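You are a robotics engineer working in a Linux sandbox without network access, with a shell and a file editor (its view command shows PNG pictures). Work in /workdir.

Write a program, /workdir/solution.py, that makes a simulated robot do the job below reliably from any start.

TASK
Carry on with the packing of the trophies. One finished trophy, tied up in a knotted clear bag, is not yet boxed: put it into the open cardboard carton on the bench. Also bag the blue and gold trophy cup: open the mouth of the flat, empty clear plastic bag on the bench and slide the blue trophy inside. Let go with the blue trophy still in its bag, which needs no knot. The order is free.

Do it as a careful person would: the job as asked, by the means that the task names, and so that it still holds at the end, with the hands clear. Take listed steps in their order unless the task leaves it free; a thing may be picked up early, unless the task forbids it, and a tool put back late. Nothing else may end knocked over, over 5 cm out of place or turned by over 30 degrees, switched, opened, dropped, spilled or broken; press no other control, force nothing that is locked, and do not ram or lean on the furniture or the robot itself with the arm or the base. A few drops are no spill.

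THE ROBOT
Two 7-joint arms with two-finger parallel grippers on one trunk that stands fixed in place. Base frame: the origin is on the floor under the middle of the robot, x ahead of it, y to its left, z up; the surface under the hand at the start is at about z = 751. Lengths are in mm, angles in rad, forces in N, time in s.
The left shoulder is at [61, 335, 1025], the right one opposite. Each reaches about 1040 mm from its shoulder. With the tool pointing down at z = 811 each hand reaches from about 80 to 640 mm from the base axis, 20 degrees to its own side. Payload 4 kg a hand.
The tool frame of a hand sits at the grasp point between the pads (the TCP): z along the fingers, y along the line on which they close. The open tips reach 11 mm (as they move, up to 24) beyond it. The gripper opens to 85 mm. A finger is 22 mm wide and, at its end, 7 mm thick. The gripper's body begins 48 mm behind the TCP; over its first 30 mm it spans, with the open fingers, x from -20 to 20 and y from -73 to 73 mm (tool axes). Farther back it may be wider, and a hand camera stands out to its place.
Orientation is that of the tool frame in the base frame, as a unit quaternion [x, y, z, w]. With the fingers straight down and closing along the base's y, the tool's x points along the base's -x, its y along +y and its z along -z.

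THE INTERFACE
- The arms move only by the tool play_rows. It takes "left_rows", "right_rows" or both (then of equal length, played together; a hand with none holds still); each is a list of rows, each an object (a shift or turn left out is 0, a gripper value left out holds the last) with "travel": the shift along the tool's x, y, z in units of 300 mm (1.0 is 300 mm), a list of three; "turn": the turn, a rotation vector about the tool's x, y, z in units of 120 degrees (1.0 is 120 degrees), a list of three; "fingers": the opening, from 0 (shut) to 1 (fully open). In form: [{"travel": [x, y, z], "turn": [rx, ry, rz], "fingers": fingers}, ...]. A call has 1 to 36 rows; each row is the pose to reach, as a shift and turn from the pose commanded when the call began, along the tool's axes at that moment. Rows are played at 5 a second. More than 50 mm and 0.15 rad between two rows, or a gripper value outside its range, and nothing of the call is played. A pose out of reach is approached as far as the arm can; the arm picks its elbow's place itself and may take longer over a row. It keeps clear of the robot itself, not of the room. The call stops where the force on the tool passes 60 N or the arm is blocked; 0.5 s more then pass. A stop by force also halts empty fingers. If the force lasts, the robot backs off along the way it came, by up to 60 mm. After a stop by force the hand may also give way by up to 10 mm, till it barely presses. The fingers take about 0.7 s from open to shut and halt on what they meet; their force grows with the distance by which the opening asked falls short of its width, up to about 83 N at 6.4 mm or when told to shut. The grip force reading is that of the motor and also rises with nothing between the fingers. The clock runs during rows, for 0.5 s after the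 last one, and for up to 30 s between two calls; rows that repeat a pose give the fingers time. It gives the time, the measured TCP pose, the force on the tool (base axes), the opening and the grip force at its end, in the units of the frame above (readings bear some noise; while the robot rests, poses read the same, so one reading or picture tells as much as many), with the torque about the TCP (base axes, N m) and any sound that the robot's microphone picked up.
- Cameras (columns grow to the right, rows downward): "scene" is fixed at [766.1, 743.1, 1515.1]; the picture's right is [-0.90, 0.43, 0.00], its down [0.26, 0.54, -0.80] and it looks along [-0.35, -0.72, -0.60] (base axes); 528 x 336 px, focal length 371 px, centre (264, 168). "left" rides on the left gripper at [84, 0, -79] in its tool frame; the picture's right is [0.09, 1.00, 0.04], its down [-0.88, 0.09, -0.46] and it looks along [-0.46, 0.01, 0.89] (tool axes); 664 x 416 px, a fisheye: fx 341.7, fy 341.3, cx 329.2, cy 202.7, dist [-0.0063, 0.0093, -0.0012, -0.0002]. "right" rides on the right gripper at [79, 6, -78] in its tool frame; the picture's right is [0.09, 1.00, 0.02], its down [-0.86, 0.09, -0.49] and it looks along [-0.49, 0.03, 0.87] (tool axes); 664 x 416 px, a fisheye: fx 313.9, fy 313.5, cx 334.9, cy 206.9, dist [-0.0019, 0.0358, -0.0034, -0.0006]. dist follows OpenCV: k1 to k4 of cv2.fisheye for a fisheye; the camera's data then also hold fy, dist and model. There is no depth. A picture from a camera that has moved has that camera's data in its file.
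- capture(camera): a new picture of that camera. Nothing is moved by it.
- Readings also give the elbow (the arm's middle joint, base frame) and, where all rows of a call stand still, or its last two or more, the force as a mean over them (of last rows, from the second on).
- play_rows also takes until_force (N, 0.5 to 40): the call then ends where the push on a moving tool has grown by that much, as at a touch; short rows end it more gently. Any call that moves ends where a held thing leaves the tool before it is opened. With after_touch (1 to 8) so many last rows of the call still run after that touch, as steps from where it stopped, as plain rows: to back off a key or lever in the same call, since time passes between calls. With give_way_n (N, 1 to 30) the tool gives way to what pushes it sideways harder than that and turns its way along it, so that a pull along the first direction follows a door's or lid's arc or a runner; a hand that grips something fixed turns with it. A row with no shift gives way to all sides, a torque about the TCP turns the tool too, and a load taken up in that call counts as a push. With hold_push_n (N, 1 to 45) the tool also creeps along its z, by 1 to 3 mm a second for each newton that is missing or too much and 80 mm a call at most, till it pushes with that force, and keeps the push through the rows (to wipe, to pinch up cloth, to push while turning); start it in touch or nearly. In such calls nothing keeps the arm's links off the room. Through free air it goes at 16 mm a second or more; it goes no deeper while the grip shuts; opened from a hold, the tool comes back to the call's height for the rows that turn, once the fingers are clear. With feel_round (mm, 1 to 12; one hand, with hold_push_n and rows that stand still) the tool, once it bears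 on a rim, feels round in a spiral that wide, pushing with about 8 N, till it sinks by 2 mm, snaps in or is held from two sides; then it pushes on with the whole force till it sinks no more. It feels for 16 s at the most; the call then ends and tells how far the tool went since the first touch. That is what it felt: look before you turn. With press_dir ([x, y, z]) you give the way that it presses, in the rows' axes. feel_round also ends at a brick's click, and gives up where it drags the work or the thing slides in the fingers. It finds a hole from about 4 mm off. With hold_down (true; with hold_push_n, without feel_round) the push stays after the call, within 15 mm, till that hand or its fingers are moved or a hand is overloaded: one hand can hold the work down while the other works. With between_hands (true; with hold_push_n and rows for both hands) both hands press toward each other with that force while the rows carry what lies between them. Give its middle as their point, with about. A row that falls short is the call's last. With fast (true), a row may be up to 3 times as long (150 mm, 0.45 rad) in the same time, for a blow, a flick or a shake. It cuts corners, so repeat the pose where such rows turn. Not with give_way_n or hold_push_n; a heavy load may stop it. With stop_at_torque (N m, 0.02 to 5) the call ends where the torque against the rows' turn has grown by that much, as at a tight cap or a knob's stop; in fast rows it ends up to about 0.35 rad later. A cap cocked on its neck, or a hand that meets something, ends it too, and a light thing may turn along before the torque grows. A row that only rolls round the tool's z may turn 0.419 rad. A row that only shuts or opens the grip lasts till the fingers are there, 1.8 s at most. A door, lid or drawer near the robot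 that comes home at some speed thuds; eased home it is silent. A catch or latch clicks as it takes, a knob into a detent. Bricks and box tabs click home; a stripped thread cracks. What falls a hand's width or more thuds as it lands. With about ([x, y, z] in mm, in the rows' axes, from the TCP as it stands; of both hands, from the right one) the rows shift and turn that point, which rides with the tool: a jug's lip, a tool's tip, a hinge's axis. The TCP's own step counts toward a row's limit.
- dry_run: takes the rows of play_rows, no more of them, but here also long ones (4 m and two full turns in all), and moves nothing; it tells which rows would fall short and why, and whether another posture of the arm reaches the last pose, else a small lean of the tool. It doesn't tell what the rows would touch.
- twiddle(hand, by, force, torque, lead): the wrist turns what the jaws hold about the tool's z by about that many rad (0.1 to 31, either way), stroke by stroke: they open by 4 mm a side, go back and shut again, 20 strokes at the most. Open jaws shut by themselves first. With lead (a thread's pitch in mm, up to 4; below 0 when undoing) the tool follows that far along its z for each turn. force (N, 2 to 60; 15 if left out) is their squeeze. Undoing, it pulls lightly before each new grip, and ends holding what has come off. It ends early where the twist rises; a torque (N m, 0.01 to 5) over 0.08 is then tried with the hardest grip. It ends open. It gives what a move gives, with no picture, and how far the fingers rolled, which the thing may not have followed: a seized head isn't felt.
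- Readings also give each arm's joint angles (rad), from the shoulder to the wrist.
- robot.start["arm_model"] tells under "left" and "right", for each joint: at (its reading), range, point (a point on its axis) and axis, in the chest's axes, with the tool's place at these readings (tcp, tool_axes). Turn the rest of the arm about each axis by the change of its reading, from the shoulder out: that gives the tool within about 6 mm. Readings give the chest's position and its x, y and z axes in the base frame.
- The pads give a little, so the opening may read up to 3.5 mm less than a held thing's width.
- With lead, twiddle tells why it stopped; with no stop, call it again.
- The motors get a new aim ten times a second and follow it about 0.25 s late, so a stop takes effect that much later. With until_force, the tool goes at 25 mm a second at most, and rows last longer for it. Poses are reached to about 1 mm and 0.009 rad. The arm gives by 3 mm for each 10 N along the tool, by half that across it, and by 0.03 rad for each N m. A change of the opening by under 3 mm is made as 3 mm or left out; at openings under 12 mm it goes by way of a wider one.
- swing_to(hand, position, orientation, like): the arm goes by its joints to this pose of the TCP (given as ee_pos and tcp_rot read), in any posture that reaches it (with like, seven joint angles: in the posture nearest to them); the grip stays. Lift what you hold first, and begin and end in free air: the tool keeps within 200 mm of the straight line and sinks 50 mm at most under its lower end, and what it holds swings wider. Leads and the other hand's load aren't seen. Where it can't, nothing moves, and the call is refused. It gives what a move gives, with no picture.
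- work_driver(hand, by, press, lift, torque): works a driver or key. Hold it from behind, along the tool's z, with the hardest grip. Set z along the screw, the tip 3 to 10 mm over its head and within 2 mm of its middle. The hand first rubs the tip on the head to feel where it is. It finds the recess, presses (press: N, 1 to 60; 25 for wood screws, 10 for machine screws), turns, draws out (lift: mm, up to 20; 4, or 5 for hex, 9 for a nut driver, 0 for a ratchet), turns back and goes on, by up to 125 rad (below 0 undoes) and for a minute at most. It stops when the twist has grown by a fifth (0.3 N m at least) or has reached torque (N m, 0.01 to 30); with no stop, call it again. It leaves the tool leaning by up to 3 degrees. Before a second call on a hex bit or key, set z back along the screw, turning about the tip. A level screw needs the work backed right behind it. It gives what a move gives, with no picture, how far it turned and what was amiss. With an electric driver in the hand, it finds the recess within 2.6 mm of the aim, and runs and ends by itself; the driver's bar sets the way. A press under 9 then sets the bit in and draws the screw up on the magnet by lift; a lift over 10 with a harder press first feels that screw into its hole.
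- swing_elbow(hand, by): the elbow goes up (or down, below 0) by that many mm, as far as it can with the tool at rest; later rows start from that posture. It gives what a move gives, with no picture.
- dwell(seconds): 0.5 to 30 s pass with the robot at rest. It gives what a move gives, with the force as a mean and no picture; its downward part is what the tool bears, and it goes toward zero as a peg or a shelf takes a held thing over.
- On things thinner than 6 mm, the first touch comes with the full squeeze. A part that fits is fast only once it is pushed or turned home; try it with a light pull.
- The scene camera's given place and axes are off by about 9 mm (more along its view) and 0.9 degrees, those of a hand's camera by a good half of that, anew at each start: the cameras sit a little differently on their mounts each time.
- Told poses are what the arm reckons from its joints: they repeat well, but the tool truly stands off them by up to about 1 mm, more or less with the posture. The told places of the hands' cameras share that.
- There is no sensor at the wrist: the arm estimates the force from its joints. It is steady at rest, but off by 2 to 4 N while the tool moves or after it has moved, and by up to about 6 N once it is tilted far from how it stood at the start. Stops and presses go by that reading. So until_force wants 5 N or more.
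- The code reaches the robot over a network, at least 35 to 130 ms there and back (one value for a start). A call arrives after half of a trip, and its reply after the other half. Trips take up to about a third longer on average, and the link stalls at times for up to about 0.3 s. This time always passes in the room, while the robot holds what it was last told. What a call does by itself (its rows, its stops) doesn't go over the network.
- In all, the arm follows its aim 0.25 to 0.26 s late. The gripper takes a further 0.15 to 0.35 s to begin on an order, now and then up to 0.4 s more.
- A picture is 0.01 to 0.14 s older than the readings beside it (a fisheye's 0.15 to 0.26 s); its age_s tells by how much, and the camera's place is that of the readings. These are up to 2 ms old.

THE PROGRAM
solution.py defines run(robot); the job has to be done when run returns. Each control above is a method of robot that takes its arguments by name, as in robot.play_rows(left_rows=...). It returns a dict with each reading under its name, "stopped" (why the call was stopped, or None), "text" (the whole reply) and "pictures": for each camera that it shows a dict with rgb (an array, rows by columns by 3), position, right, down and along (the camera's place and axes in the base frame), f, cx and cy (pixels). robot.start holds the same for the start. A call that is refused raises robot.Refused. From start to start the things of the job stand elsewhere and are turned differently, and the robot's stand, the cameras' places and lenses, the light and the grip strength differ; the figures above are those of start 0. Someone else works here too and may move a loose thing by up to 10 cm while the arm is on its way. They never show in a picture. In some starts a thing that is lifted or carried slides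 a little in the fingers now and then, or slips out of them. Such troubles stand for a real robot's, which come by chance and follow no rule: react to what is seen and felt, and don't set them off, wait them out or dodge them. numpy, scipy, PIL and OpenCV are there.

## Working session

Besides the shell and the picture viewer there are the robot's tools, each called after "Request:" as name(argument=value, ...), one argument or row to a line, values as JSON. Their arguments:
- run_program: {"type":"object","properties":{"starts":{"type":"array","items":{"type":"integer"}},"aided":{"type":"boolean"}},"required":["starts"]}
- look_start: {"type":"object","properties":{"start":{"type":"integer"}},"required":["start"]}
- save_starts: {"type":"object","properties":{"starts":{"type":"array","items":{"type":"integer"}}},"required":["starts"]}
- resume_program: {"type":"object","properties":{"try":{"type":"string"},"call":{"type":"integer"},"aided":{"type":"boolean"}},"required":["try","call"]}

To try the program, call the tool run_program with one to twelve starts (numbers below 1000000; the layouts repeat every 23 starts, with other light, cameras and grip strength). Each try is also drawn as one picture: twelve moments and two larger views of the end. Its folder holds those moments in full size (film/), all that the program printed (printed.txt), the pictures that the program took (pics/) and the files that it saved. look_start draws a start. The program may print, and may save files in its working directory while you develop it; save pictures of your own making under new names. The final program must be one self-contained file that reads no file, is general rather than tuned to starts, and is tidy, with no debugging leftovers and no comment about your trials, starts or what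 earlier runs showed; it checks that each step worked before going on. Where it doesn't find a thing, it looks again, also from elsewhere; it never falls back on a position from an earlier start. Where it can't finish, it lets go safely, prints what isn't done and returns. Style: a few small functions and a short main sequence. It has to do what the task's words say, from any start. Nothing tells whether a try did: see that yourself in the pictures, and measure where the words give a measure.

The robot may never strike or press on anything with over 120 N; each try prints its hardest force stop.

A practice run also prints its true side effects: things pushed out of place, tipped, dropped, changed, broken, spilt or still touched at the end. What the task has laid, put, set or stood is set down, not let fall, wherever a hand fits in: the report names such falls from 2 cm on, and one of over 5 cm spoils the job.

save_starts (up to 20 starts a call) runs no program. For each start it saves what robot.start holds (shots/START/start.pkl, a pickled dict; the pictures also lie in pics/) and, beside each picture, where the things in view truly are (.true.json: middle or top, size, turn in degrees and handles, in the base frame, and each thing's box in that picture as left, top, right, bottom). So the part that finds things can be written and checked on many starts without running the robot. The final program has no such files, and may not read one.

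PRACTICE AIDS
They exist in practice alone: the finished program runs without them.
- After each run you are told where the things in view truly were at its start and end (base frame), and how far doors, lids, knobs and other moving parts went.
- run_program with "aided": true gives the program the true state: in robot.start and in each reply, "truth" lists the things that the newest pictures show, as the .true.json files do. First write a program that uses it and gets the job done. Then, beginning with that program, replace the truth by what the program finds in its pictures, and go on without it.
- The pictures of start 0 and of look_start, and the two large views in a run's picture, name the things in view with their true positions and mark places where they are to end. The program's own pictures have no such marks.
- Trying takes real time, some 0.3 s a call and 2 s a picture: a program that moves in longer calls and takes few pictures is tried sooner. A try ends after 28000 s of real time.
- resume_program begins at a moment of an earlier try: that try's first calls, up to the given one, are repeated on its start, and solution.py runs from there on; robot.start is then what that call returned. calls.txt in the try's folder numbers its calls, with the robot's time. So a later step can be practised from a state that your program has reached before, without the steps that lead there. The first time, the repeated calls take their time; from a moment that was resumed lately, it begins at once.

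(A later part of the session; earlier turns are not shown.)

View /workdir/v/s.png

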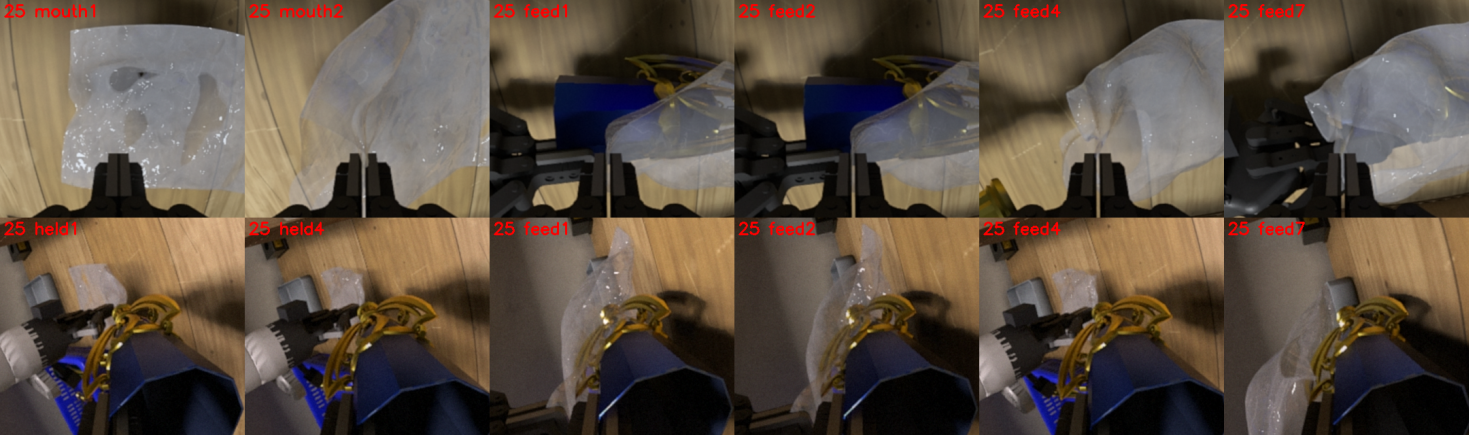

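```bash
cd /workdir && wc -l src/*.py && cat src/a_base.py src/g_bag.py src/h_main.py
```

```text
  249 src/a_base.py
  123 src/b_view.py
  185 src/c_find.py
  140 src/d_plan.py
  235 src/e_look.py
   63 src/f_pack.py
  240 src/g_bag.py
   44 src/h_main.py
 1279 total
"""Box the knotted trophy pack and slide the blue trophy into the flat bag.

Poses are 4 x 4 matrices in the base frame; lengths are in mm, angles in degrees, joints in rad.
The sizes of things are nominal ones and are multiplied by the measured scale of the workplace.
"""
import itertools
from types import SimpleNamespace

import cv2
import numpy as np
from scipy import ndimage, optimize
from scipy.spatial.distance import cdist
from scipy.spatial.transform import Rotation

X, Y, Z = np.eye(3)
HANDS = ('left', 'right')
FULL_OPENING = 85.
EMPTY = .2  # shut fingers that read no more than this hold nothing
RANDOM = np.random.default_rng(0)


class Setback(Exception):
    """A step did not work."""


# ---------------------------------------------------------------- geometry

def unit(v):
    return v / np.linalg.norm(v, axis=-1, keepdims=True)


def shift(*parts):
    """The pose, or stack of poses, for a shift given as a vector or as x, y and z."""
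    vector = np.stack(np.broadcast_arrays(*parts), -1) if len(parts) > 1 else np.asarray(parts[0])
    pose = np.tile(np.eye(4), vector.shape[:-1] + (1, 1))
    pose[..., :3, 3] = vector
    return pose


def turn(axis, degrees, about=0 * Z):
    spin = np.radians(degrees)[..., None] * axis
    pose = shift(0 * spin)
    pose[..., :3, :3] = Rotation.from_rotvec(spin).as_matrix()
    return shift(about) @ pose @ shift(-about)


def inverse(pose):
    return np.linalg.inv(pose)


def place(pose):
    return pose[..., :3, 3]


def apply(pose, points):
    """Points (n, 3) given in a frame, or in each of many frames, as seen from the base."""
    return np.asarray(points, float) @ np.swapaxes(pose[..., :3, :3], -1, -2) + pose[..., None, :3, 3]


def heading(v):
    return np.degrees(np.arctan2(v[1], v[0]))


def pointing(at, yaw, pitch):
    """A frame whose z points along yaw and pitch degrees below level; its x (the camera's side) is on top."""
    return shift(at) @ turn(Z, yaw) @ turn(Y, pitch - 90) @ turn(X, 180)


def leaning(at, camera, toward, degrees):
    """A tool that points down with its camera on the given side, then tipped to point toward a heading."""
    return shift(at) @ turn(turn(Z, toward)[:3, 1], -degrees) @ pointing(0 * Z, camera, 90)


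def difference(a, b):
    """The shift and the rotation vector, in a's axes, that lead from pose a to pose b."""
    step = inverse(a) @ b
    return place(step), Rotation.from_matrix(step[..., :3, :3]).as_rotvec()


def between(a, b, count):
    """Evenly spaced poses after a, up to b; a and b may be stacks of poses."""
    travel, spin = difference(a, b)
    return [a @ shift(travel * part) @ turn(spin, np.degrees(part)) for part in np.arange(1, count + 1) / count]


def steps(a, b, length, angle):
    """How many steps of at most that length (mm) and angle (rad) lead from a to b."""
    travel, spin = (np.linalg.norm(v, axis=-1).max() for v in difference(a, b))
    return int(max(travel / length, spin / angle)) + 1


# ---------------------------------------------------------------- the robot

class Arm:
    """The kinematics of one arm, for many postures at once."""

    def __init__(self, start, hand):
        model = start['arm_model'][hand]
        chest = shift(start['chest position'])
        chest[:3, :3] = np.transpose(start['chest axes'])
        self.zero, self.limits = np.array(model['at']), (np.array(model['range']) + [.08, -.08]).T
        self.limits[0, 3] = .3
        self.points, self.axes = apply(chest, model['point']), unit(np.array(model['axis']) @ chest[:3, :3].T)
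        self.tool = shift(*apply(chest, [model['tcp']]))
        self.tool[:3, :3] = Rotation.from_quat(start[hand + '_tcp_rot']).as_matrix()
        self.shoulder = self.points[1]

    def forward(self, joints):
        """The tool's poses, a point on each joint's axis and those axes."""
        link, points, axes = shift(0 * joints[:, :3]), [], []
        for point, axis, angles in zip(self.points, self.axes, np.degrees(joints - self.zero).T):
            points.append(apply(link, [point])[:, 0])
            axes.append(link[:, :3, :3] @ axis)
            link = link @ turn(axis, angles, point)
        return link @ self.tool, np.stack(points, 1), np.stack(axes, 1)

    def follow(self, joints, goals, rounds=3):
        """The postures reached by the least joint motion, as the robot does it, and the mm they fall short."""
        for remaining in range(rounds, -1, -1):
            tool, points, axes = self.forward(joints)
            spin = Rotation.from_matrix(goals[:, :3, :3] @ np.swapaxes(tool[:, :3, :3], 1, 2)).as_rotvec()
            error = np.hstack([(place(goals) - place(tool)) / 300, spin])
            if not remaining:
                return joints, 300 * np.linalg.norm(error, axis=1)
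            effect = np.concatenate([np.cross(axes, place(tool)[:, None] - points) / 300, axes], 2)
            damped = np.swapaxes(effect, 1, 2) @ effect + 1e-3 * np.eye(6)
            step = (effect @ np.linalg.solve(damped, error[..., None]))[..., 0]
            step /= np.maximum(1, np.abs(step).max(1, keepdims=True) / .4)
            joints = np.clip(joints + step, *self.limits)

    def upright(self, goals):
        """The postures with the elbow up, and the wrist bent back for a level tool, and the mm they fall short."""
        (stretched,), (points,), (axes,) = self.forward(np.zeros((1, 7)))
        upper, fore, hand = np.linalg.norm(np.diff([*points[1::2], place(stretched)], axis=0), axis=1)
        x, y, z = (place(goals) - hand * goals[:, :3, 2] - self.shoulder).T
        bend = np.arccos(np.clip((x ** 2 + y ** 2 + z ** 2 - upper ** 2 - fore ** 2) / (2 * upper * fore), -1, .99))
        swing = np.arctan2(y, x)
        bow = np.arctan2(np.hypot(x, y), z) - np.arctan2(fore * np.sin(bend), upper + fore * np.cos(bend))
        forearm = Rotation.from_euler('ZY', np.column_stack([swing, bow + bend]))
        wrist = (forearm.inv() * Rotation.from_matrix(goals[:, :3, :3] @ stretched[:3, :3].T)).as_euler('ZYZ')
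        wrist = np.where(goals[:, 2, 2:3] > -.5, wrist * [1, -1, 1] - np.sign(wrist) * [np.pi, 0, np.pi], wrist)
        joints = np.column_stack([swing, bow, 0 * bow, bend, wrist])
        return self.follow(joints * np.sign(axes.sum(1)), goals)


class Rig:
    """The robot's controls, in terms of poses."""

    def __init__(self, robot):
        self.robot, self.state = robot, robot.start
        self.arms = {hand: Arm(robot.start, hand) for hand in HANDS}
        self.mounts = {camera: np.zeros(6) for camera in HANDS + ('scene',)}
        self.held = dict.fromkeys(HANDS)  # the held thing's frame in the tool frame
        self.trails = {}  # for a hand that holds something: its poses since it took it

    def pose(self, hand):
        pose = shift(self.state[hand + '_ee_pos'])
        pose[:3, :3] = Rotation.from_quat(self.state[hand + '_tcp_rot']).as_matrix()
        return pose

    def joints(self, hand):
        return np.array(self.state[hand + '_joint angles'])

    def opening(self, hand):
        return self.state[hand + '_opening']

    def squeeze(self, hand):
        return self.state[hand + '_finger_force']

    def force(self, hand):
        return np.array(self.state[hand + '_ft_force'])

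    def look(self, *cameras):
        self.state = self.robot.dwell(seconds=.5)
        return [View(self.robot.capture(camera=camera)['pictures'][camera], camera, self) for camera in cameras]

    def try_move(self, ways, pace=45., opening=None, **options):
        """Take each hand through its list of poses, at most pace mm a row; tell whether they all arrived."""
        ends = {hand: [self.pose(hand)] + list(way) for hand, way in ways.items()}
        paths = {hand: [] for hand in ways}
        for leg in range(len(next(iter(ways.values())))):
            count = max(steps(*way[leg:leg + 2], pace, min(.135, .03 + pace / 400)) for way in ends.values())
            for hand, way in ends.items():
                paths[hand] += between(*way[leg:leg + 2], count)
        if opening is not None:
            options['fingers'] = opening / FULL_OPENING
        count = len(next(iter(paths.values())))
        for first in range(0, count, 24):
            miss = self.play({hand: np.array(path[first:first + 24]) for hand, path in paths.items()}, **options)
            if miss > 4:
                return False
        if miss > 1 or count > 12:
            miss = self.play({hand: np.array(path[-1:]) for hand, path in paths.items()}, **options)
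        return miss <= 1

    def play(self, paths, fingers=None, **options):
        """Play one row for each pose; tell by how many small steps the hands missed the last one."""
        extra = {} if fingers is None else {'fingers': fingers}
        rows = {hand + '_rows': [dict(travel=(travel / 300).tolist(), turn=(np.degrees(spin) / 120).tolist(), **extra)
                                 for travel, spin in zip(*difference(self.pose(hand), path))]
                for hand, path in paths.items()}
        self.state = self.robot.play_rows(**rows, **options)
        for hand, path in paths.items():
            reached = np.linalg.norm(place(path - self.pose(hand)), axis=1).argmin()
            self.trails.get(hand, []).extend(path[:reached + 1])
        return np.inf if self.state['stopped'] else max(steps(self.pose(hand), paths[hand][-1], 8, .06) for hand in paths)

    def move(self, hand, *way, **options):
        if not self.try_move({hand: way}, **options):
            raise Setback(f'the {hand} hand did not get there ({self.state["stopped"] or "out of reach"})')

    def retrace(self, hand):
        """Go back along the trail to near its beginning, unless something keeps holding the hand back."""
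        trail = self.trails.pop(hand)
        for force in 12, 16, 20:
            if len(trail) > 3:
                arrived = self.try_move({hand: trail[:2:-1]}, pace=30, until_force=force)
                nearest = np.linalg.norm(place(np.array(trail) - self.pose(hand)), axis=1).argmin()
                del trail[3 if arrived else max(nearest, 3):]
        self.trails[hand] = trail

    def grip(self, hand, opening, rows=2, **options):
        self.state = self.robot.play_rows(**{hand + '_rows': [{'fingers': opening / FULL_OPENING}] * rows}, **options)
        return self.opening(hand)

    def swing(self, hand, joints, stride=.7):
        """Go to a posture by the joints, in hops so short that the tool keeps to the way planned."""
        now = self.joints(hand)
        hops = np.linspace(now, joints, int(np.abs(joints - now).max() / stride + 1.97))[1:]
        for hop, pose in zip(hops, self.arms[hand].forward(hops)[0]):
            try:
                self.state = self.robot.swing_to(hand=hand, position=place(pose).tolist(), like=hop.tolist(),
                                                 orientation=Rotation.from_matrix(pose[:3, :3]).as_quat().tolist())
            except self.robot.Refused:
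                note('REFUSED swing', stride, self.joints(hand), hop)
                if stride < .2:
                    raise
                return self.swing(hand, joints, stride / 2.5)
            if self.state['stopped']:
                raise Setback(f'the {hand} arm was stopped ({self.state["stopped"]})')
            self.trails.get(hand, []).append(pose)

    def untwist(self, hand):
        """Bring the arm into its upright posture while the tool stays where it is."""
        pose, arm, now = self.pose(hand)[None], self.arms[hand], self.joints(hand)
        change = arm.upright(pose)[0] - now
        hops = int(np.abs(change).max() / .6 + .65)
        for hop in range(1, hops + 1):
            self.swing(hand, arm.follow(now + change * hop / hops, pose, 8)[0][0])


# ---------------------------------------------------------------- bagging the trophy

TROPHY_LENGTH = 227.
RIM_OPENING = 24.


def rim_grip(scale, choices):
    """The tool's pose in the trophy's axis frame for a grip on the upper wall of its cup, with the camera to one side."""
    side, roll = choices.T[:2]
    return turn(Z, roll) @ shift(28 * scale, 0, -113 * scale) @ turn(Y, -5) @ turn(Z, 90 * side) @ shift(8 * Z)


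def rim_way(trophy, scale, choices):
    grip, back = rim_grip(scale, choices), shift(-choices.T[3] / 2, 0, 0)
    return [back @ trophy @ shift(45, 0, -50) @ turn(Y, -10) @ grip, trophy @ grip @ shift(-54 * Z), trophy @ grip]


PINCHING = leaning(24 * Z, 90, 0, 0)  # the left tool over a spot of the bag, closing along the bag's length


class Mouth:
    """Poses at the bag's mouth; depth is how far the trophy's foot has passed the left fingertips."""
    STAGES = np.array([  # depth, the trophy's pitch and its axis' drop under the fingertips, their advance and height
        (-75, 41, 15, 45, 85), (-25, 41, 13, 45, 85), (-5, 38, 25, 45, 85), (40, 21, 32, 45, 90),
        (110, 9, 50, 45, 104), (160, 6, 54, 52, 106), (200, 6, 57, 58, 107), (235, 6, 64, 62, 112)])
    OUT, IN = STAGES[[0, -1], 0]

    def __init__(self, rig, bench):
        self.scale, self.arm = bench.scale, rig.arms['left']
        self.lip = bench.lying['bag'] @ shift(-BAG_LENGTH * bench.scale / 2, 0, 0)

    def stage(self, depth):
        return [np.interp(depth, self.STAGES[:, 0], column) for column in self.STAGES.T[1:]]

    def over(self, advance, height):
        """The left tool over the lip; it leans out where that is too far off for an upright hand."""
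        poses = self.lip @ shift(advance, 0, height * self.scale) @ turn(Y, -np.arange(0, 25, .5)) @ PINCHING
        return poses[np.argmax(self.arm.upright(shift(8 * X) @ poses)[1] < 1)]

    def holding(self, depth):
        return self.over(*self.stage(depth)[2:])

    def feeding(self, depth, choices):
        """The trophy's axis frame: its foot presses the lower lip down and dives in under the upper one."""
        pitch, drop, advance, height = self.stage(depth)
        middle = self.scale * np.array([-drop, 0, depth - TROPHY_LENGTH / 2])
        skew = choices.T[2] * np.interp(depth, [110, 235], [1, .4])
        return self.lip @ pointing([advance, -5, height * self.scale], skew, pitch) @ shift(middle)


def carrying_way(rig, grip, mouth, choices):
    """The tool's way up from the grip and along the front of the bench, its wrist circling the shoulder."""
    side, _, _, back, first_swing, first_yaw, second_yaw, out, first_up, up, aside = choices.T
    foot = shift(*rig.arms['right'].shoulder[:2], mouth.lip[2, 3])
    stops = ((first_swing - 8, first_yaw + 90, 11, first_up + 195), (38, second_yaw + 85, 11, up + 195),
             (80, 52, 24, up + 310))
    turning = mouth.lip @ shift(-90, 110 + aside, 70) @ pointing(0 * Z, 18, 46) @ shift(-TROPHY_LENGTH * mouth.scale / 2 * Z)
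    return [shift(-back, 30, np.maximum(70, 1.3 * first_up)) @ grip] + [
        foot @ turn(Z, swing) @ shift(330 + out, 0, height) @ pointing(0 * Z, yaw - swing, pitch) @ shift(310 * Z) @ turn(Z, 90 * side)
        for swing, yaw, pitch, height in stops] + [turning @ rim_grip(mouth.scale, choices)]


def plan_bagging(rig, bench):
    mouth, inside, outside = Mouth(rig, bench), *(Space(rig, bench, 'right', RIM_OPENING, 'trophy', [0]) for _ in range(2))
    holding = mouth.holding(mouth.OUT)
    _, (left,) = arm_balls(rig.arms['left'], rig.arms['left'].upright(holding[None])[0], 0)
    inside.balls = np.vstack([inside.things, left[:-len(hand_balls(0))] + [0, 0, 0, LEAST_ROOM]])
    outside.balls = np.vstack([inside.things, left, posed(holding, every([-50, 0, 50], [0], [55], [45]))])

    def gaps(choices):
        grip, way = rim_grip(bench.scale, choices), rim_way(bench.lying['trophy'], bench.scale, choices)
        feeding = [mouth.feeding(depth, choices) @ grip for depth in mouth.STAGES[:, 0]]
        carrying = carrying_way(rig, way[-1], mouth, choices)
        picked, joints = outside.trace(way)
        carried, joints = outside.trace(carrying, inverse(grip), joints)
        return np.vstack([picked, carried, inside.trace(carrying[-1:] + feeding, None, joints)[0]])

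    choices = every([1, -1], [-25, 0], [0], [0, 40], [-15, 0], [0, 20], [0, 15], [0], [0, 130], [0], [0, -70])
    return choose(gaps, lambda rows: (rows - np.eye(11)[0]) / [.7, 15, 2.5, 40, 15, 15, 15, 30, 60, 40, 50], choices,
                  [0, 6, 2, 15, 6, 6, 6, 12, 20, 20, 20])


def look_at_mouth(rig, bench):
    """The frame at the edge of the bag's mouth, as the left hand sees it between its open fingers."""
    rig.grip('left', FULL_OPENING)
    for _ in range(2):
        before = bench.lying['bag']
        travel(rig, bench, 'left', Mouth(rig, bench).lip @ leaning([20, 15, 165], 90, 0, 0))
        view, = rig.look('left')
        if not find('bag', [view], bench, before):
            raise Setback('the bag is no longer where it was')
        if steps(before, bench.lying['bag'], 25, .15) == 1:
            break
    return front_edge(view, bench.lying['bag'], bench.scale)


def holds_film(rig, bench):
    """Whether the left fingers hold the bag; a hard squeezed film shows only in their force."""
    pinching = 'left' in rig.trails and rig.held['left'] is None
    return pinching and (rig.opening('left') > EMPTY or rig.squeeze('left') > bench.empty_squeeze + 8)


def pinch(rig, bench, spot, spread):
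    """Draw the left fingertips together on the film, pressing so firmly that the lower sheet stays on the bench."""
    tool = spot @ PINCHING
    rig.move('left', shift(26 * Z) @ tool, pace=30, opening=spread)
    rig.move('left', shift(3 * Z) @ tool)
    rig.grip('left', spread, 4, hold_push_n=10)
    rig.grip('left', 0, 3, hold_push_n=10)
    o = rig.opening('left'), rig.squeeze('left')  # DEBUG
    if rig.squeeze('left') < min(15, .8 * bench.empty_squeeze):  # the fingers halted early: let them bite anew
        rig.move('left', shift(4 * Z) @ rig.pose('left'))
        rig.grip('left', rig.opening('left') + 3, 1)
        rig.grip('left', 0, 1)
    rig.trails['left'] = [shift(8 * Z) @ tool]
    rig.try_move({'left': [shift(30 * Z) @ tool]}, pace=12)
    note('pinch', round(spread), place(inverse(Mouth(rig, bench).lip) @ spot)[:2].round(), o, rig.opening('left'), rig.squeeze('left'))


def open_mouth(rig, bench):
    """Pinch up a fold across the upper sheet, which leaves the mouth its full width, and lift it."""
    for spread in 35, 38, 41:
        pinch(rig, bench, look_at_mouth(rig, bench) @ shift(25 * bench.scale * X), spread * bench.scale)
        lifted = rig.try_move({'left': [Mouth(rig, bench).holding(Mouth.OUT)]}, pace=12)
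        keep('mouth', rig.look('left'))
        if lifted and holds_film(rig, bench):
            return
        note('mouth not open', lifted, rig.opening('left'))
        let_go(rig, bench, 'left')
    raise Setback('the mouth of the bag did not open')


def measure_held(rig, bench):
    """Note how the trophy sits in the right hand, as the cameras show it."""
    views, tool, held = rig.look(*HANDS), rig.pose('right'), rig.held['right']
    play = np.array([3, 1, 8, 1.2, 5])

    def slid(guesses):
        return shift(guesses[..., :3]) @ turn(X, guesses[..., 3]) @ turn(Y, guesses[..., 4]) @ held

    def score(guesses, coarse):
        return trophy_fit(views, tool @ slid(guesses), bench.scale, coarse / 2) - ((guesses / play) ** 2).sum(1) / 200

    best, fit = search(score, every([0], [0], range(-6, 19, 6), [0], range(-12, 13, 3)), play / 2, keep=12)
    note('in hand', best.round(1), round(fit, 2), 'foot', apply(slid(best) - held, [113 * bench.scale * Z]).round())
    keep('held', views, tool, held, slid(best))
    rig.held['right'] = slid(best)


def depth_reached(rig, mouth, choice):
    trophy = place(rig.pose('right') @ rig.held['right'])
    return min(range(mouth.OUT, mouth.IN + 1, 5), key=lambda depth: np.linalg.norm(place(mouth.feeding(depth, choice)) - trophy))


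def feed(rig, mouth, choice, goal, pace=20, force=17):
    """Move the trophy to a depth while the left hand draws the lip along; tell whether it got there."""
    now, grip = depth_reached(rig, mouth, choice), inverse(rig.held['right'])
    depths = np.linspace(now, goal, abs(goal - now) // 10 + 2)[1:]
    return rig.try_move({'left': [mouth.holding(depth) for depth in depths],
                         'right': [mouth.feeding(depth, choice) @ grip for depth in depths]}, pace, until_force=force)


def ribs_are_veiled(rig, bench):
    """Whether film covers the lower ribs of the held trophy, as it does only inside the bag."""
    (view,), axis = rig.look('right'), rig.pose('right') @ rig.held['right']
    angle, radius, along = every(range(0, 360, 6), range(30, 48, 3), range(-72, -20, 5)).T
    points = place(axis @ turn(Z, angle) @ shift(radius * bench.scale, 0, along * bench.scale))
    bare = np.nanmean(view.at(view.gold, points[points[:, 2] < axis[2, 3]]))
    note('bare', round(bare, 3))
    return bare < .06


def push_in(rig, bench, mouth, choice):
    """Feed the trophy in, in short strokes, as long as the lip is held; tell whether it went all the way."""
    for goal in range(mouth.IN, depth_reached(rig, mouth, choice), -50)[::-1]:
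        going = holds_film(rig, bench) and feed(rig, mouth, choice, goal)
        note('feed', goal, going, *[(rig.opening(h), rig.force(h).round().tolist()) for h in HANDS])
        if not going:
            return False
    return True


def slide_in(rig, bench, mouth, choice):
    """Slide the trophy into the bag and tell whether it is to stay there.

    If the lip snags on a rib, the trophy is drawn out again. Once the ribs are inside, their tips would hook the bag.
    """
    measure_held(rig, bench)
    keep('ready', rig, bench, choice, mouth)
    for pull in 8, 11, 14:
        arrived = push_in(rig, bench, mouth, choice)
        keep('feed', rig.look(*HANDS), rig.pose('left'), rig.pose('right'))
        if not ribs_are_veiled(rig, bench):
            unhooked = min(depth_reached(rig, mouth, choice), 140)
            if feed(rig, mouth, choice, unhooked, 3, pull) and feed(rig, mouth, choice, mouth.OUT):
                return False
        elif arrived or not holds_film(rig, bench):
            break
    return True


def leave_in_bag(rig, bench, mouth, choice):
    """Lay the trophy down, take both hands away and see that no part of its cup shows outside the film."""
    rig.try_move({'right': [shift(-11 * bench.scale * Z) @ rig.pose('right')]}, pace=3, until_force=5)
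    trophy, clear = rig.pose('right') @ rig.held['right'], mouth.feeding(0, choice) @ inverse(rig.held['right'])
    release(rig, 'right', shift(-100 * trophy[:3, 2]) @ rig.pose('right'))
    rig.move('right', clear, pace=30)
    rig.try_move({'left': [mouth.over(50, 85)]}, pace=12, until_force=6)
    release(rig, 'left', mouth.over(50, 190))
    view, = rig.look('left')
    bare = np.nanmean(view.at(view.blue, plane(trophy @ shift(-110 * bench.scale * Z) @ turn(Y, 90), 70, 45, 3)))
    note('end bare', round(bare, 3))
    keep('end', [view], trophy)
    if bare > .08:
        raise Setback('the trophy sticks out of its bag')


def bag_trophy(rig, bench):
    seek(rig, bench, 'trophy', 'bag')
    park(rig, bench, 'right')
    if plan_bagging(rig, bench) is None:
        relay(rig, bench, 'trophy')
    if not holds_film(rig, bench):
        keep('state', rig, bench)
        open_mouth(rig, bench)
    choice, mouth = take(rig, bench, 'right', 'trophy', plan_bagging, rim_way, (2, RIM_OPENING)), Mouth(rig, bench)
    rig.move('right', *carrying_way(rig, rig.pose('right'), mouth, choice), pace=30)
    rig.move('right', mouth.feeding(mouth.OUT, choice) @ inverse(rig.held['right']), pace=20)
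    trails = rig.trails
    for _ in range(3):
        rig.trails = {hand: list(trail) for hand, trail in trails.items()}
        if holds_film(rig, bench) and slide_in(rig, bench, mouth, choice):
            bench.put_away.add('trophy')
            return leave_in_bag(rig, bench, mouth, choice)
    rig.trails = trails
    for hand in HANDS[::-1]:
        let_go(rig, bench, hand)
    raise Setback('the trophy did not slide into the bag')


# ---------------------------------------------------------------- the job

def attempt(rig, step, *arguments):
    """Run a step and tell whether it worked."""
    try:
        step(rig, *arguments)
    except (Setback, rig.robot.Refused) as trouble:
        print('Setback:', trouble)
        note('SETBACK', trouble, rig.state['time'])
        return False
    return True


def recover(rig, bench, for_good):
    """Free the hands and park them; the left one keeps an open mouth while there is another try to come."""
    hands = HANDS[::-1] if for_good or not holds_film(rig, bench) else ['right']
    for step, hand in itertools.product((let_go, park), hands):
        attempt(rig, step, bench, hand)


def put_away(rig, bench, name, step):
    """Try a step up to three times, but not again once its thing has been let go where it belongs."""
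    for tries_left in 2, 1, 0:
        if attempt(rig, step, bench):
            return True
        recover(rig, bench, for_good=name in bench.put_away or not tries_left)
        if name in bench.put_away:
            break
    return False


def run(robot):
    rig = Rig(robot)
    try:
        bench = survey(rig)
    except (Setback, robot.Refused) as trouble:
        print('Not done: the pack is not boxed and the trophy is not bagged;', trouble)
        return
    if not put_away(rig, bench, 'pack', box_pack):
        print('Not done: the pack is not boxed')
    if not put_away(rig, bench, 'trophy', bag_trophy):
        print('Not done: the trophy is not bagged')
```

```bash
cd /workdir && cat src/e_look.py src/f_pack.py
```

```text
# ---------------------------------------------------------------- looking

# For the left and the right hand: x, y, the camera's side, and toward where and how far the tool leans.
STATIONS = (((360, 220, 180, 0, 0), (360, -220, 180, 0, 0)), ((430, 300, 270, 0, 15), (390, -250, 170, -10, 30)),
            ((480, 90, 310, 310, 65), (390, -420, 90, 0, 30)), ((480, 150, 0, 0, 28), (380, -540, 15, 15, 65)))
HIGHEST = 1245.  # the wrist cannot point the tool down from any higher
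LEAST_FIT = {'pack': .5, 'trophy': .38, 'bag': .35, 'carton': .15}
LEAST_CLOSE_FIT = {'pack': .58, 'trophy': .28, 'bag': .25}


def locate(name, views, bench, near=None):
    if name == 'bag':
        return find_bag(views, bench.height, bench.scale, near)
    return find_round(pack_fit if name == 'pack' else trophy_fit, views, bench, near)


def find(name, views, bench, near=None):
    """Note where the pack, the trophy or the bag lies, or forget it; tell whether the views show it."""
    frame, fit = locate(name, views, bench, near)
    note('find', name, round(fit, 2), place(frame).round() if near is None else difference(near, frame)[0].round())
    if near is not None: keep('near_' + name, views, bench, near, frame)  # DEBUG
    bench.lying.pop(name, None)
    if fit > (LEAST_FIT if near is None else LEAST_CLOSE_FIT)[name]:
        bench.lying[name] = frame if near is None or steps(near, frame, 8, .06) > 1 else near
    return name in bench.lying


def look_again(rig, bench, hand, name):
    """Where a thing lies now, as one hand sees it."""
    if not find(name, rig.look(hand), bench, bench.lying[name]):
        raise Setback(f'the {name} is no longer where it was')
    return bench.lying[name]


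def station_poses(rig, station, height, aside=0):
    return {hand: [leaning([x, y + aside, height], *angles)] for hand, (x, y, *angles) in zip(HANDS, station)
            if hand not in rig.trails}


def tour(rig, height, aside, order=1):
    """The views by the left and by the right hand from all stations; a hand that holds something stays put."""
    views = []
    for station in STATIONS[::order]:
        rig.try_move(station_poses(rig, station, height, aside), opening=0.)
        views.append(rig.look(*HANDS))
    return zip(*views[::order])


def spot(name, left, right, bench):
    """Look for a thing in the views of a tour, first in those that face its usual part of the bench."""
    groups = {'bag': (left[0], left[3], right[1]), 'pack': left[:2], 'trophy': (left[0], left[2], right[0])}
    return any(find(name, views, bench) for views in (groups.pop(name), *groups.values()))


def survey(rig):
    """Measure the bench and find the things on it."""
    first = [View(picture, camera, rig) for camera, picture in rig.state['pictures'].items()]
    overhead = min(HIGHEST, *(rig.pose(hand)[2, 3] + 30 for hand in HANDS))
    rig.try_move(station_poses(rig, STATIONS[0], overhead), opening=0.)
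    for hand in HANDS:
        rig.untwist(hand)
    for aside, order in (0, 1), (30, -1), (-30, 1):
        (left, right), scene = tour(rig, overhead, aside, order), rig.look('scene')
        calibrate(rig, [*first, *left, *right, *scene])
        height = bench_height([view for view in first if view.camera in HANDS] + [*left, *right])
        carton, scale, fit = find_carton([left[2], *right[1:], *scene], height, height / BENCH_HEIGHT)
        note('carton', round(fit, 2), place(carton).round(1), round(scale, 3))
        bench = SimpleNamespace(height=height, scale=scale, overhead=overhead, aside=30, carton=carton, lying={},
                                put_away=set(), empty_squeeze=rig.squeeze('left'))
        for name in ('bag', 'pack', 'trophy'):
            spot(name, left, right, bench)
        if fit > LEAST_FIT['carton'] and 'bag' in bench.lying:
            bench.work = bench.lying['bag']
            return bench
    raise Setback('the carton or the bag is not to be seen')


def seek(rig, bench, *names):
    """Make sure that these things' places are known; tour the bench again for those that are not."""
    if all(name in bench.lying for name in names):
        return
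    bench.aside *= -1
    for hand, (pose,) in station_poses(rig, STATIONS[0], bench.overhead).items():
        travel(rig, bench, hand, pose)
    left, right = tour(rig, bench.overhead, bench.aside)
    for name in names:
        if name not in bench.lying and not spot(name, left, right, bench):
            raise Setback(f'the {name} is not to be seen on the bench')


# ---------------------------------------------------------------- taking and setting down

LEAST_WIDTH = {'pack': 42., 'trophy': 12.}  # in a good grip from above


def try_grip(rig, bench, hand, name, way_to, least, opening):
    """Go along the way to a thing, looking again at both stops on it, and grip it; tell whether that worked."""
    before = bench.lying[name]
    rig.grip(hand, opening)
    travel(rig, bench, hand, way_to(before)[0])
    thing = look_again(rig, bench, hand, name)
    if steps(before, thing, 30, .25) > 1:
        return False
    above, close, grip = way_to(thing)
    rig.move(hand, close, pace=25)
    latest, fit = locate(name, rig.look(hand), bench, thing)
    aside = np.linalg.norm(difference(grip, way_to(latest)[2])[0][:2])
    note('close', name, round(fit, 2), round(aside))
    if fit < LEAST_CLOSE_FIT[name] or aside < 25:
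        if rig.try_move({hand: [grip]}, pace=10, until_force=8) and rig.grip(hand, 0, 3) > least:
            note('held', rig.opening(hand), rig.state[hand + '_finger_force'])
            del bench.lying[name]
            rig.held[hand], rig.trails[hand] = inverse(rig.pose(hand)) @ thing, [rig.pose(hand)]
            return True
        note('grip failed', rig.state['stopped'], rig.opening(hand))
        rig.grip(hand, opening)
    rig.move(hand, close, above, pace=25)
    return False


def take(rig, bench, hand, name, plan, way, widths):
    """Plan a grip on a thing and take it, anew if it was moved or missed; return the plan's choice."""
    for _ in range(3):
        choice = plan(rig, bench)
        if choice is None:
            raise Setback(f'the {name} lies where the {hand} hand cannot take it')
        if try_grip(rig, bench, hand, name, lambda thing: way(thing, bench.scale, choice), *widths):
            return choice
    raise Setback(f'the grip on the {name} failed')


def release(rig, hand, clear):
    rig.grip(hand, min(max(rig.opening(hand) + 12, 28), FULL_OPENING))
    rig.held[hand] = None
    rig.trails.pop(hand, None)
    if not rig.try_move({hand: [clear]}, pace=15):
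        rig.move(hand, clear, pace=15, until_force=10)


def let_go(rig, bench, hand):
    """Take whatever a hand still holds back the way it came, set it down and lift the hand off the bench."""
    trail = rig.trails.get(hand)
    if trail and (rig.opening(hand) > EMPTY or hand == 'left' and holds_film(rig, bench)):
        rig.retrace(hand)
        spot = trail[0] if len(trail) <= 3 else shift((trail[0] - rig.pose(hand))[2, 3] * Z) @ rig.pose(hand)
        rig.try_move({hand: [shift(2 * Z) @ spot]}, pace=10, until_force=8)
        release(rig, hand, rig.pose(hand) @ shift(-60 * Z))
    rig.held[hand] = None
    rig.trails.pop(hand, None)
    rig.try_move({hand: [shift(max(bench.height + 150 - rig.pose(hand)[2, 3], 0) * Z) @ rig.pose(hand)]})


def top_grip(scale):
    """The tool's pose in a round thing's axis frame for a grip from above on its slim end.

    The fingertips come right down to the bench, since the pack is widest just above it.
    """
    return shift(19.5 - 20 * scale, 0, 60 * scale) @ turn(Y, -87) @ turn(Z, 180)


def descent(thing, scale, _=None):
    """The way down to a grip from above; it begins leaning, so that the camera sees the whole thing."""
    grip = thing @ top_grip(scale)
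    return [shift(140 * Z) @ grip @ shift(18 * X) @ turn(Y, 27), shift(80 * Z) @ grip @ turn(Y, 6), grip]


def ascent(arm, grip):
    """The way up from a grip; it leads to where the arm is neither stretched nor folded."""
    inward = (arm.shoulder - place(grip)) * [1, 1, 0]
    return [shift(60 * Z) @ grip, shift(220 * Z + (inward - 450 * unit(inward)) / 2) @ grip]


def taking_gaps(space, things):
    """The gaps on the way down to round things and up again, for a stack of axis frames."""
    way = descent(things, space.bench.scale)
    return space.trace(way + ascent(space.arm, way[-1]))[0]


def within_reach(rig, bench, hand, name):
    things = shift(0, [-15, 15], 0) @ bench.lying[name]
    return taking_gaps(Space(rig, bench, hand, FULL_OPENING, name), things).min() > LEAST_ROOM


def carry_over(rig, bench, hand, goal):
    """Lift a thing that is held from above and bring the hand to a pose."""
    rig.move(hand, *ascent(rig.arms[hand], rig.pose(hand)), pace=20)
    travel(rig, bench, hand, goal)
    if rig.opening(hand) < 10:
        raise Setback(f'the {hand} hand has lost what it held')


def set_down(rig, bench, hand, way):
    """Lower a held thing till it lies, levelling it if it droops, and let go."""
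    above, low, laid = way
    rig.move(hand, low, pace=25, until_force=10)
    rig.move(hand, shift(45 * Z) @ laid, pace=12, until_force=14)
    rig.try_move({hand: [laid]}, pace=4, until_force=6)
    note('laid', round((place(rig.pose(hand) @ rig.held[hand])[2] - bench.height) / bench.scale), rig.force(hand), rig.opening(hand))
    release(rig, hand, low)
    rig.move(hand, above, pace=30)


def relay(rig, bench, name):
    """Move the pack or the trophy to the free place before the bag, where the right hand can take it well."""
    aside, yaw = (70, -90) if name == 'pack' else (-60, 85)

    def laying(choices):
        frame = bench.work @ shift(-283 * bench.scale, aside + choices.T[0], 0) @ turn(Z, yaw + choices.T[1])
        laid = axis_frame(frame, bench.scale) @ top_grip(bench.scale)
        return [ascent(rig.arms[hand], laid)[1], shift(150 * Z) @ laid, laid]

    def plan(*_):
        mover, taker = (Space(rig, bench, each, FULL_OPENING, name) for each in (hand, 'right'))

        def gaps(choices):
            way, held = laying(choices), inverse(top_grip(bench.scale))
            return np.vstack([mover.trace(way, held)[0], taking_gaps(taker, shift(25 * Y) @ way[-1] @ held)])

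        if within_reach(rig, bench, hand, name):
            return choose(gaps, lambda rows: rows / [20, 8], every([-50, 0, 50], [0]), [10, 5])

    for hand in HANDS:
        let_go(rig, bench, hand)
        park(rig, bench, hand)
    for hand in HANDS[::1 if name == 'pack' else -1]:
        if plan() is not None:
            break
    way = laying(take(rig, bench, hand, name, plan, descent, (LEAST_WIDTH[name] * bench.scale, FULL_OPENING)))
    laid = way[-1] @ rig.held[hand]
    carry_over(rig, bench, hand, way[0])
    set_down(rig, bench, hand, way)
    bench.lying[name] = laid
    park(rig, bench, hand)


# ---------------------------------------------------------------- boxing the pack

def boxing_way(rig, bench, choices):
    """For rows of choices: the way from above the carton down into the gap along its middle."""
    yaw, roll, pitch, along, spare, up, back, aside, lean = choices.T
    pack = bench.carton @ shift(along, 0, 33 * bench.scale + spare) @ pointing(0 * Z, yaw, pitch + 5) @ turn(Z, roll)
    laid = pack @ shift(10 * bench.scale * Z) @ top_grip(bench.scale)
    out = unit((place(bench.carton) - rig.arms['right'].shoulder) * [1, 1, 0])
    offset = np.stack([365 * bench.scale + up, back, aside], -1) @ [Z, -out, np.cross(out, Z)]
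    return [shift(offset) @ turn(np.cross(out, Z), lean, place(laid)) @ laid, shift(110 * Z) @ laid, laid]


def plan_boxing(rig, bench):
    space, held = Space(rig, bench, 'right', 70, 'pack'), inverse(top_grip(bench.scale))

    def awkwardness(choices):
        yaw, lean = choices[:, 0], np.degrees(np.arccos(-boxing_way(rig, bench, choices)[0][:, 2, 2]))
        return np.column_stack([(yaw - 180 * np.round(yaw / 180)) / 4, (yaw - 180) / 90, np.maximum(lean - 46, 0) / 2,
                                choices[:, 1:] / [15, 3, 10, 4, 25, 100, 60, 25]])

    choices = every([0, 180], range(-45, 46, 15), [0], [0], [0], [0], [0, 60, 120], [0], [0, 15, 30])
    if within_reach(rig, bench, 'right', 'pack'):
        return choose(lambda rows: space.trace(boxing_way(rig, bench, rows), held)[0], awkwardness, choices,
                      [3, 7, 2, 5, 3, 15, 20, 20, 6], least=0)


def follow_carton(rig, bench, choice):
    """Look at the carton from above it, and go along if it has been moved."""
    views = rig.look('right', 'scene')
    carton, _, fit = find_carton(views, bench.height, bench.scale, bench.carton)
    note('carton again', round(fit, 2), difference(bench.carton, carton)[0].round())
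    keep('above', rig, bench, views)
    if fit > LEAST_FIT['carton'] and steps(bench.carton, carton, 18, .1) > 1:
        bench.carton = carton
        way = boxing_way(rig, bench, choice[None])
        if Space(rig, bench, 'right').trace(way, rig.held['right'])[0].min() < 0:
            raise Setback('the carton was moved')
        travel(rig, bench, 'right', way[0][0])


def gap_is_filled(rig, bench):
    """Whether the middle of the carton shows the glints of a pack rather than plain card."""
    view, = rig.look('right')
    keep('boxed', rig, bench, [view])
    middle = plane(bench.carton @ shift(45 * bench.scale * Z), 70 * bench.scale, 12 * bench.scale, 3)
    note('glints', round(np.nanmean(view.at(np.abs(view.light - blur(view.light, 3)), middle)), 3))
    return np.nanmean(view.at(np.abs(view.light - blur(view.light, 3)), middle)) > .05


def box_pack(rig, bench):
    seek(rig, bench, 'pack')
    park(rig, bench, 'left')
    if plan_boxing(rig, bench) is None:
        relay(rig, bench, 'pack')
    choice = take(rig, bench, 'right', 'pack', plan_boxing, descent, (LEAST_WIDTH['pack'] * bench.scale, FULL_OPENING))
    carry_over(rig, bench, 'right', boxing_way(rig, bench, choice)[0])
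    follow_carton(rig, bench, choice)
    set_down(rig, bench, 'right', boxing_way(rig, bench, choice))
    bench.put_away.add('pack')
    if not gap_is_filled(rig, bench):
        raise Setback('the pack is not to be seen in the carton')
```

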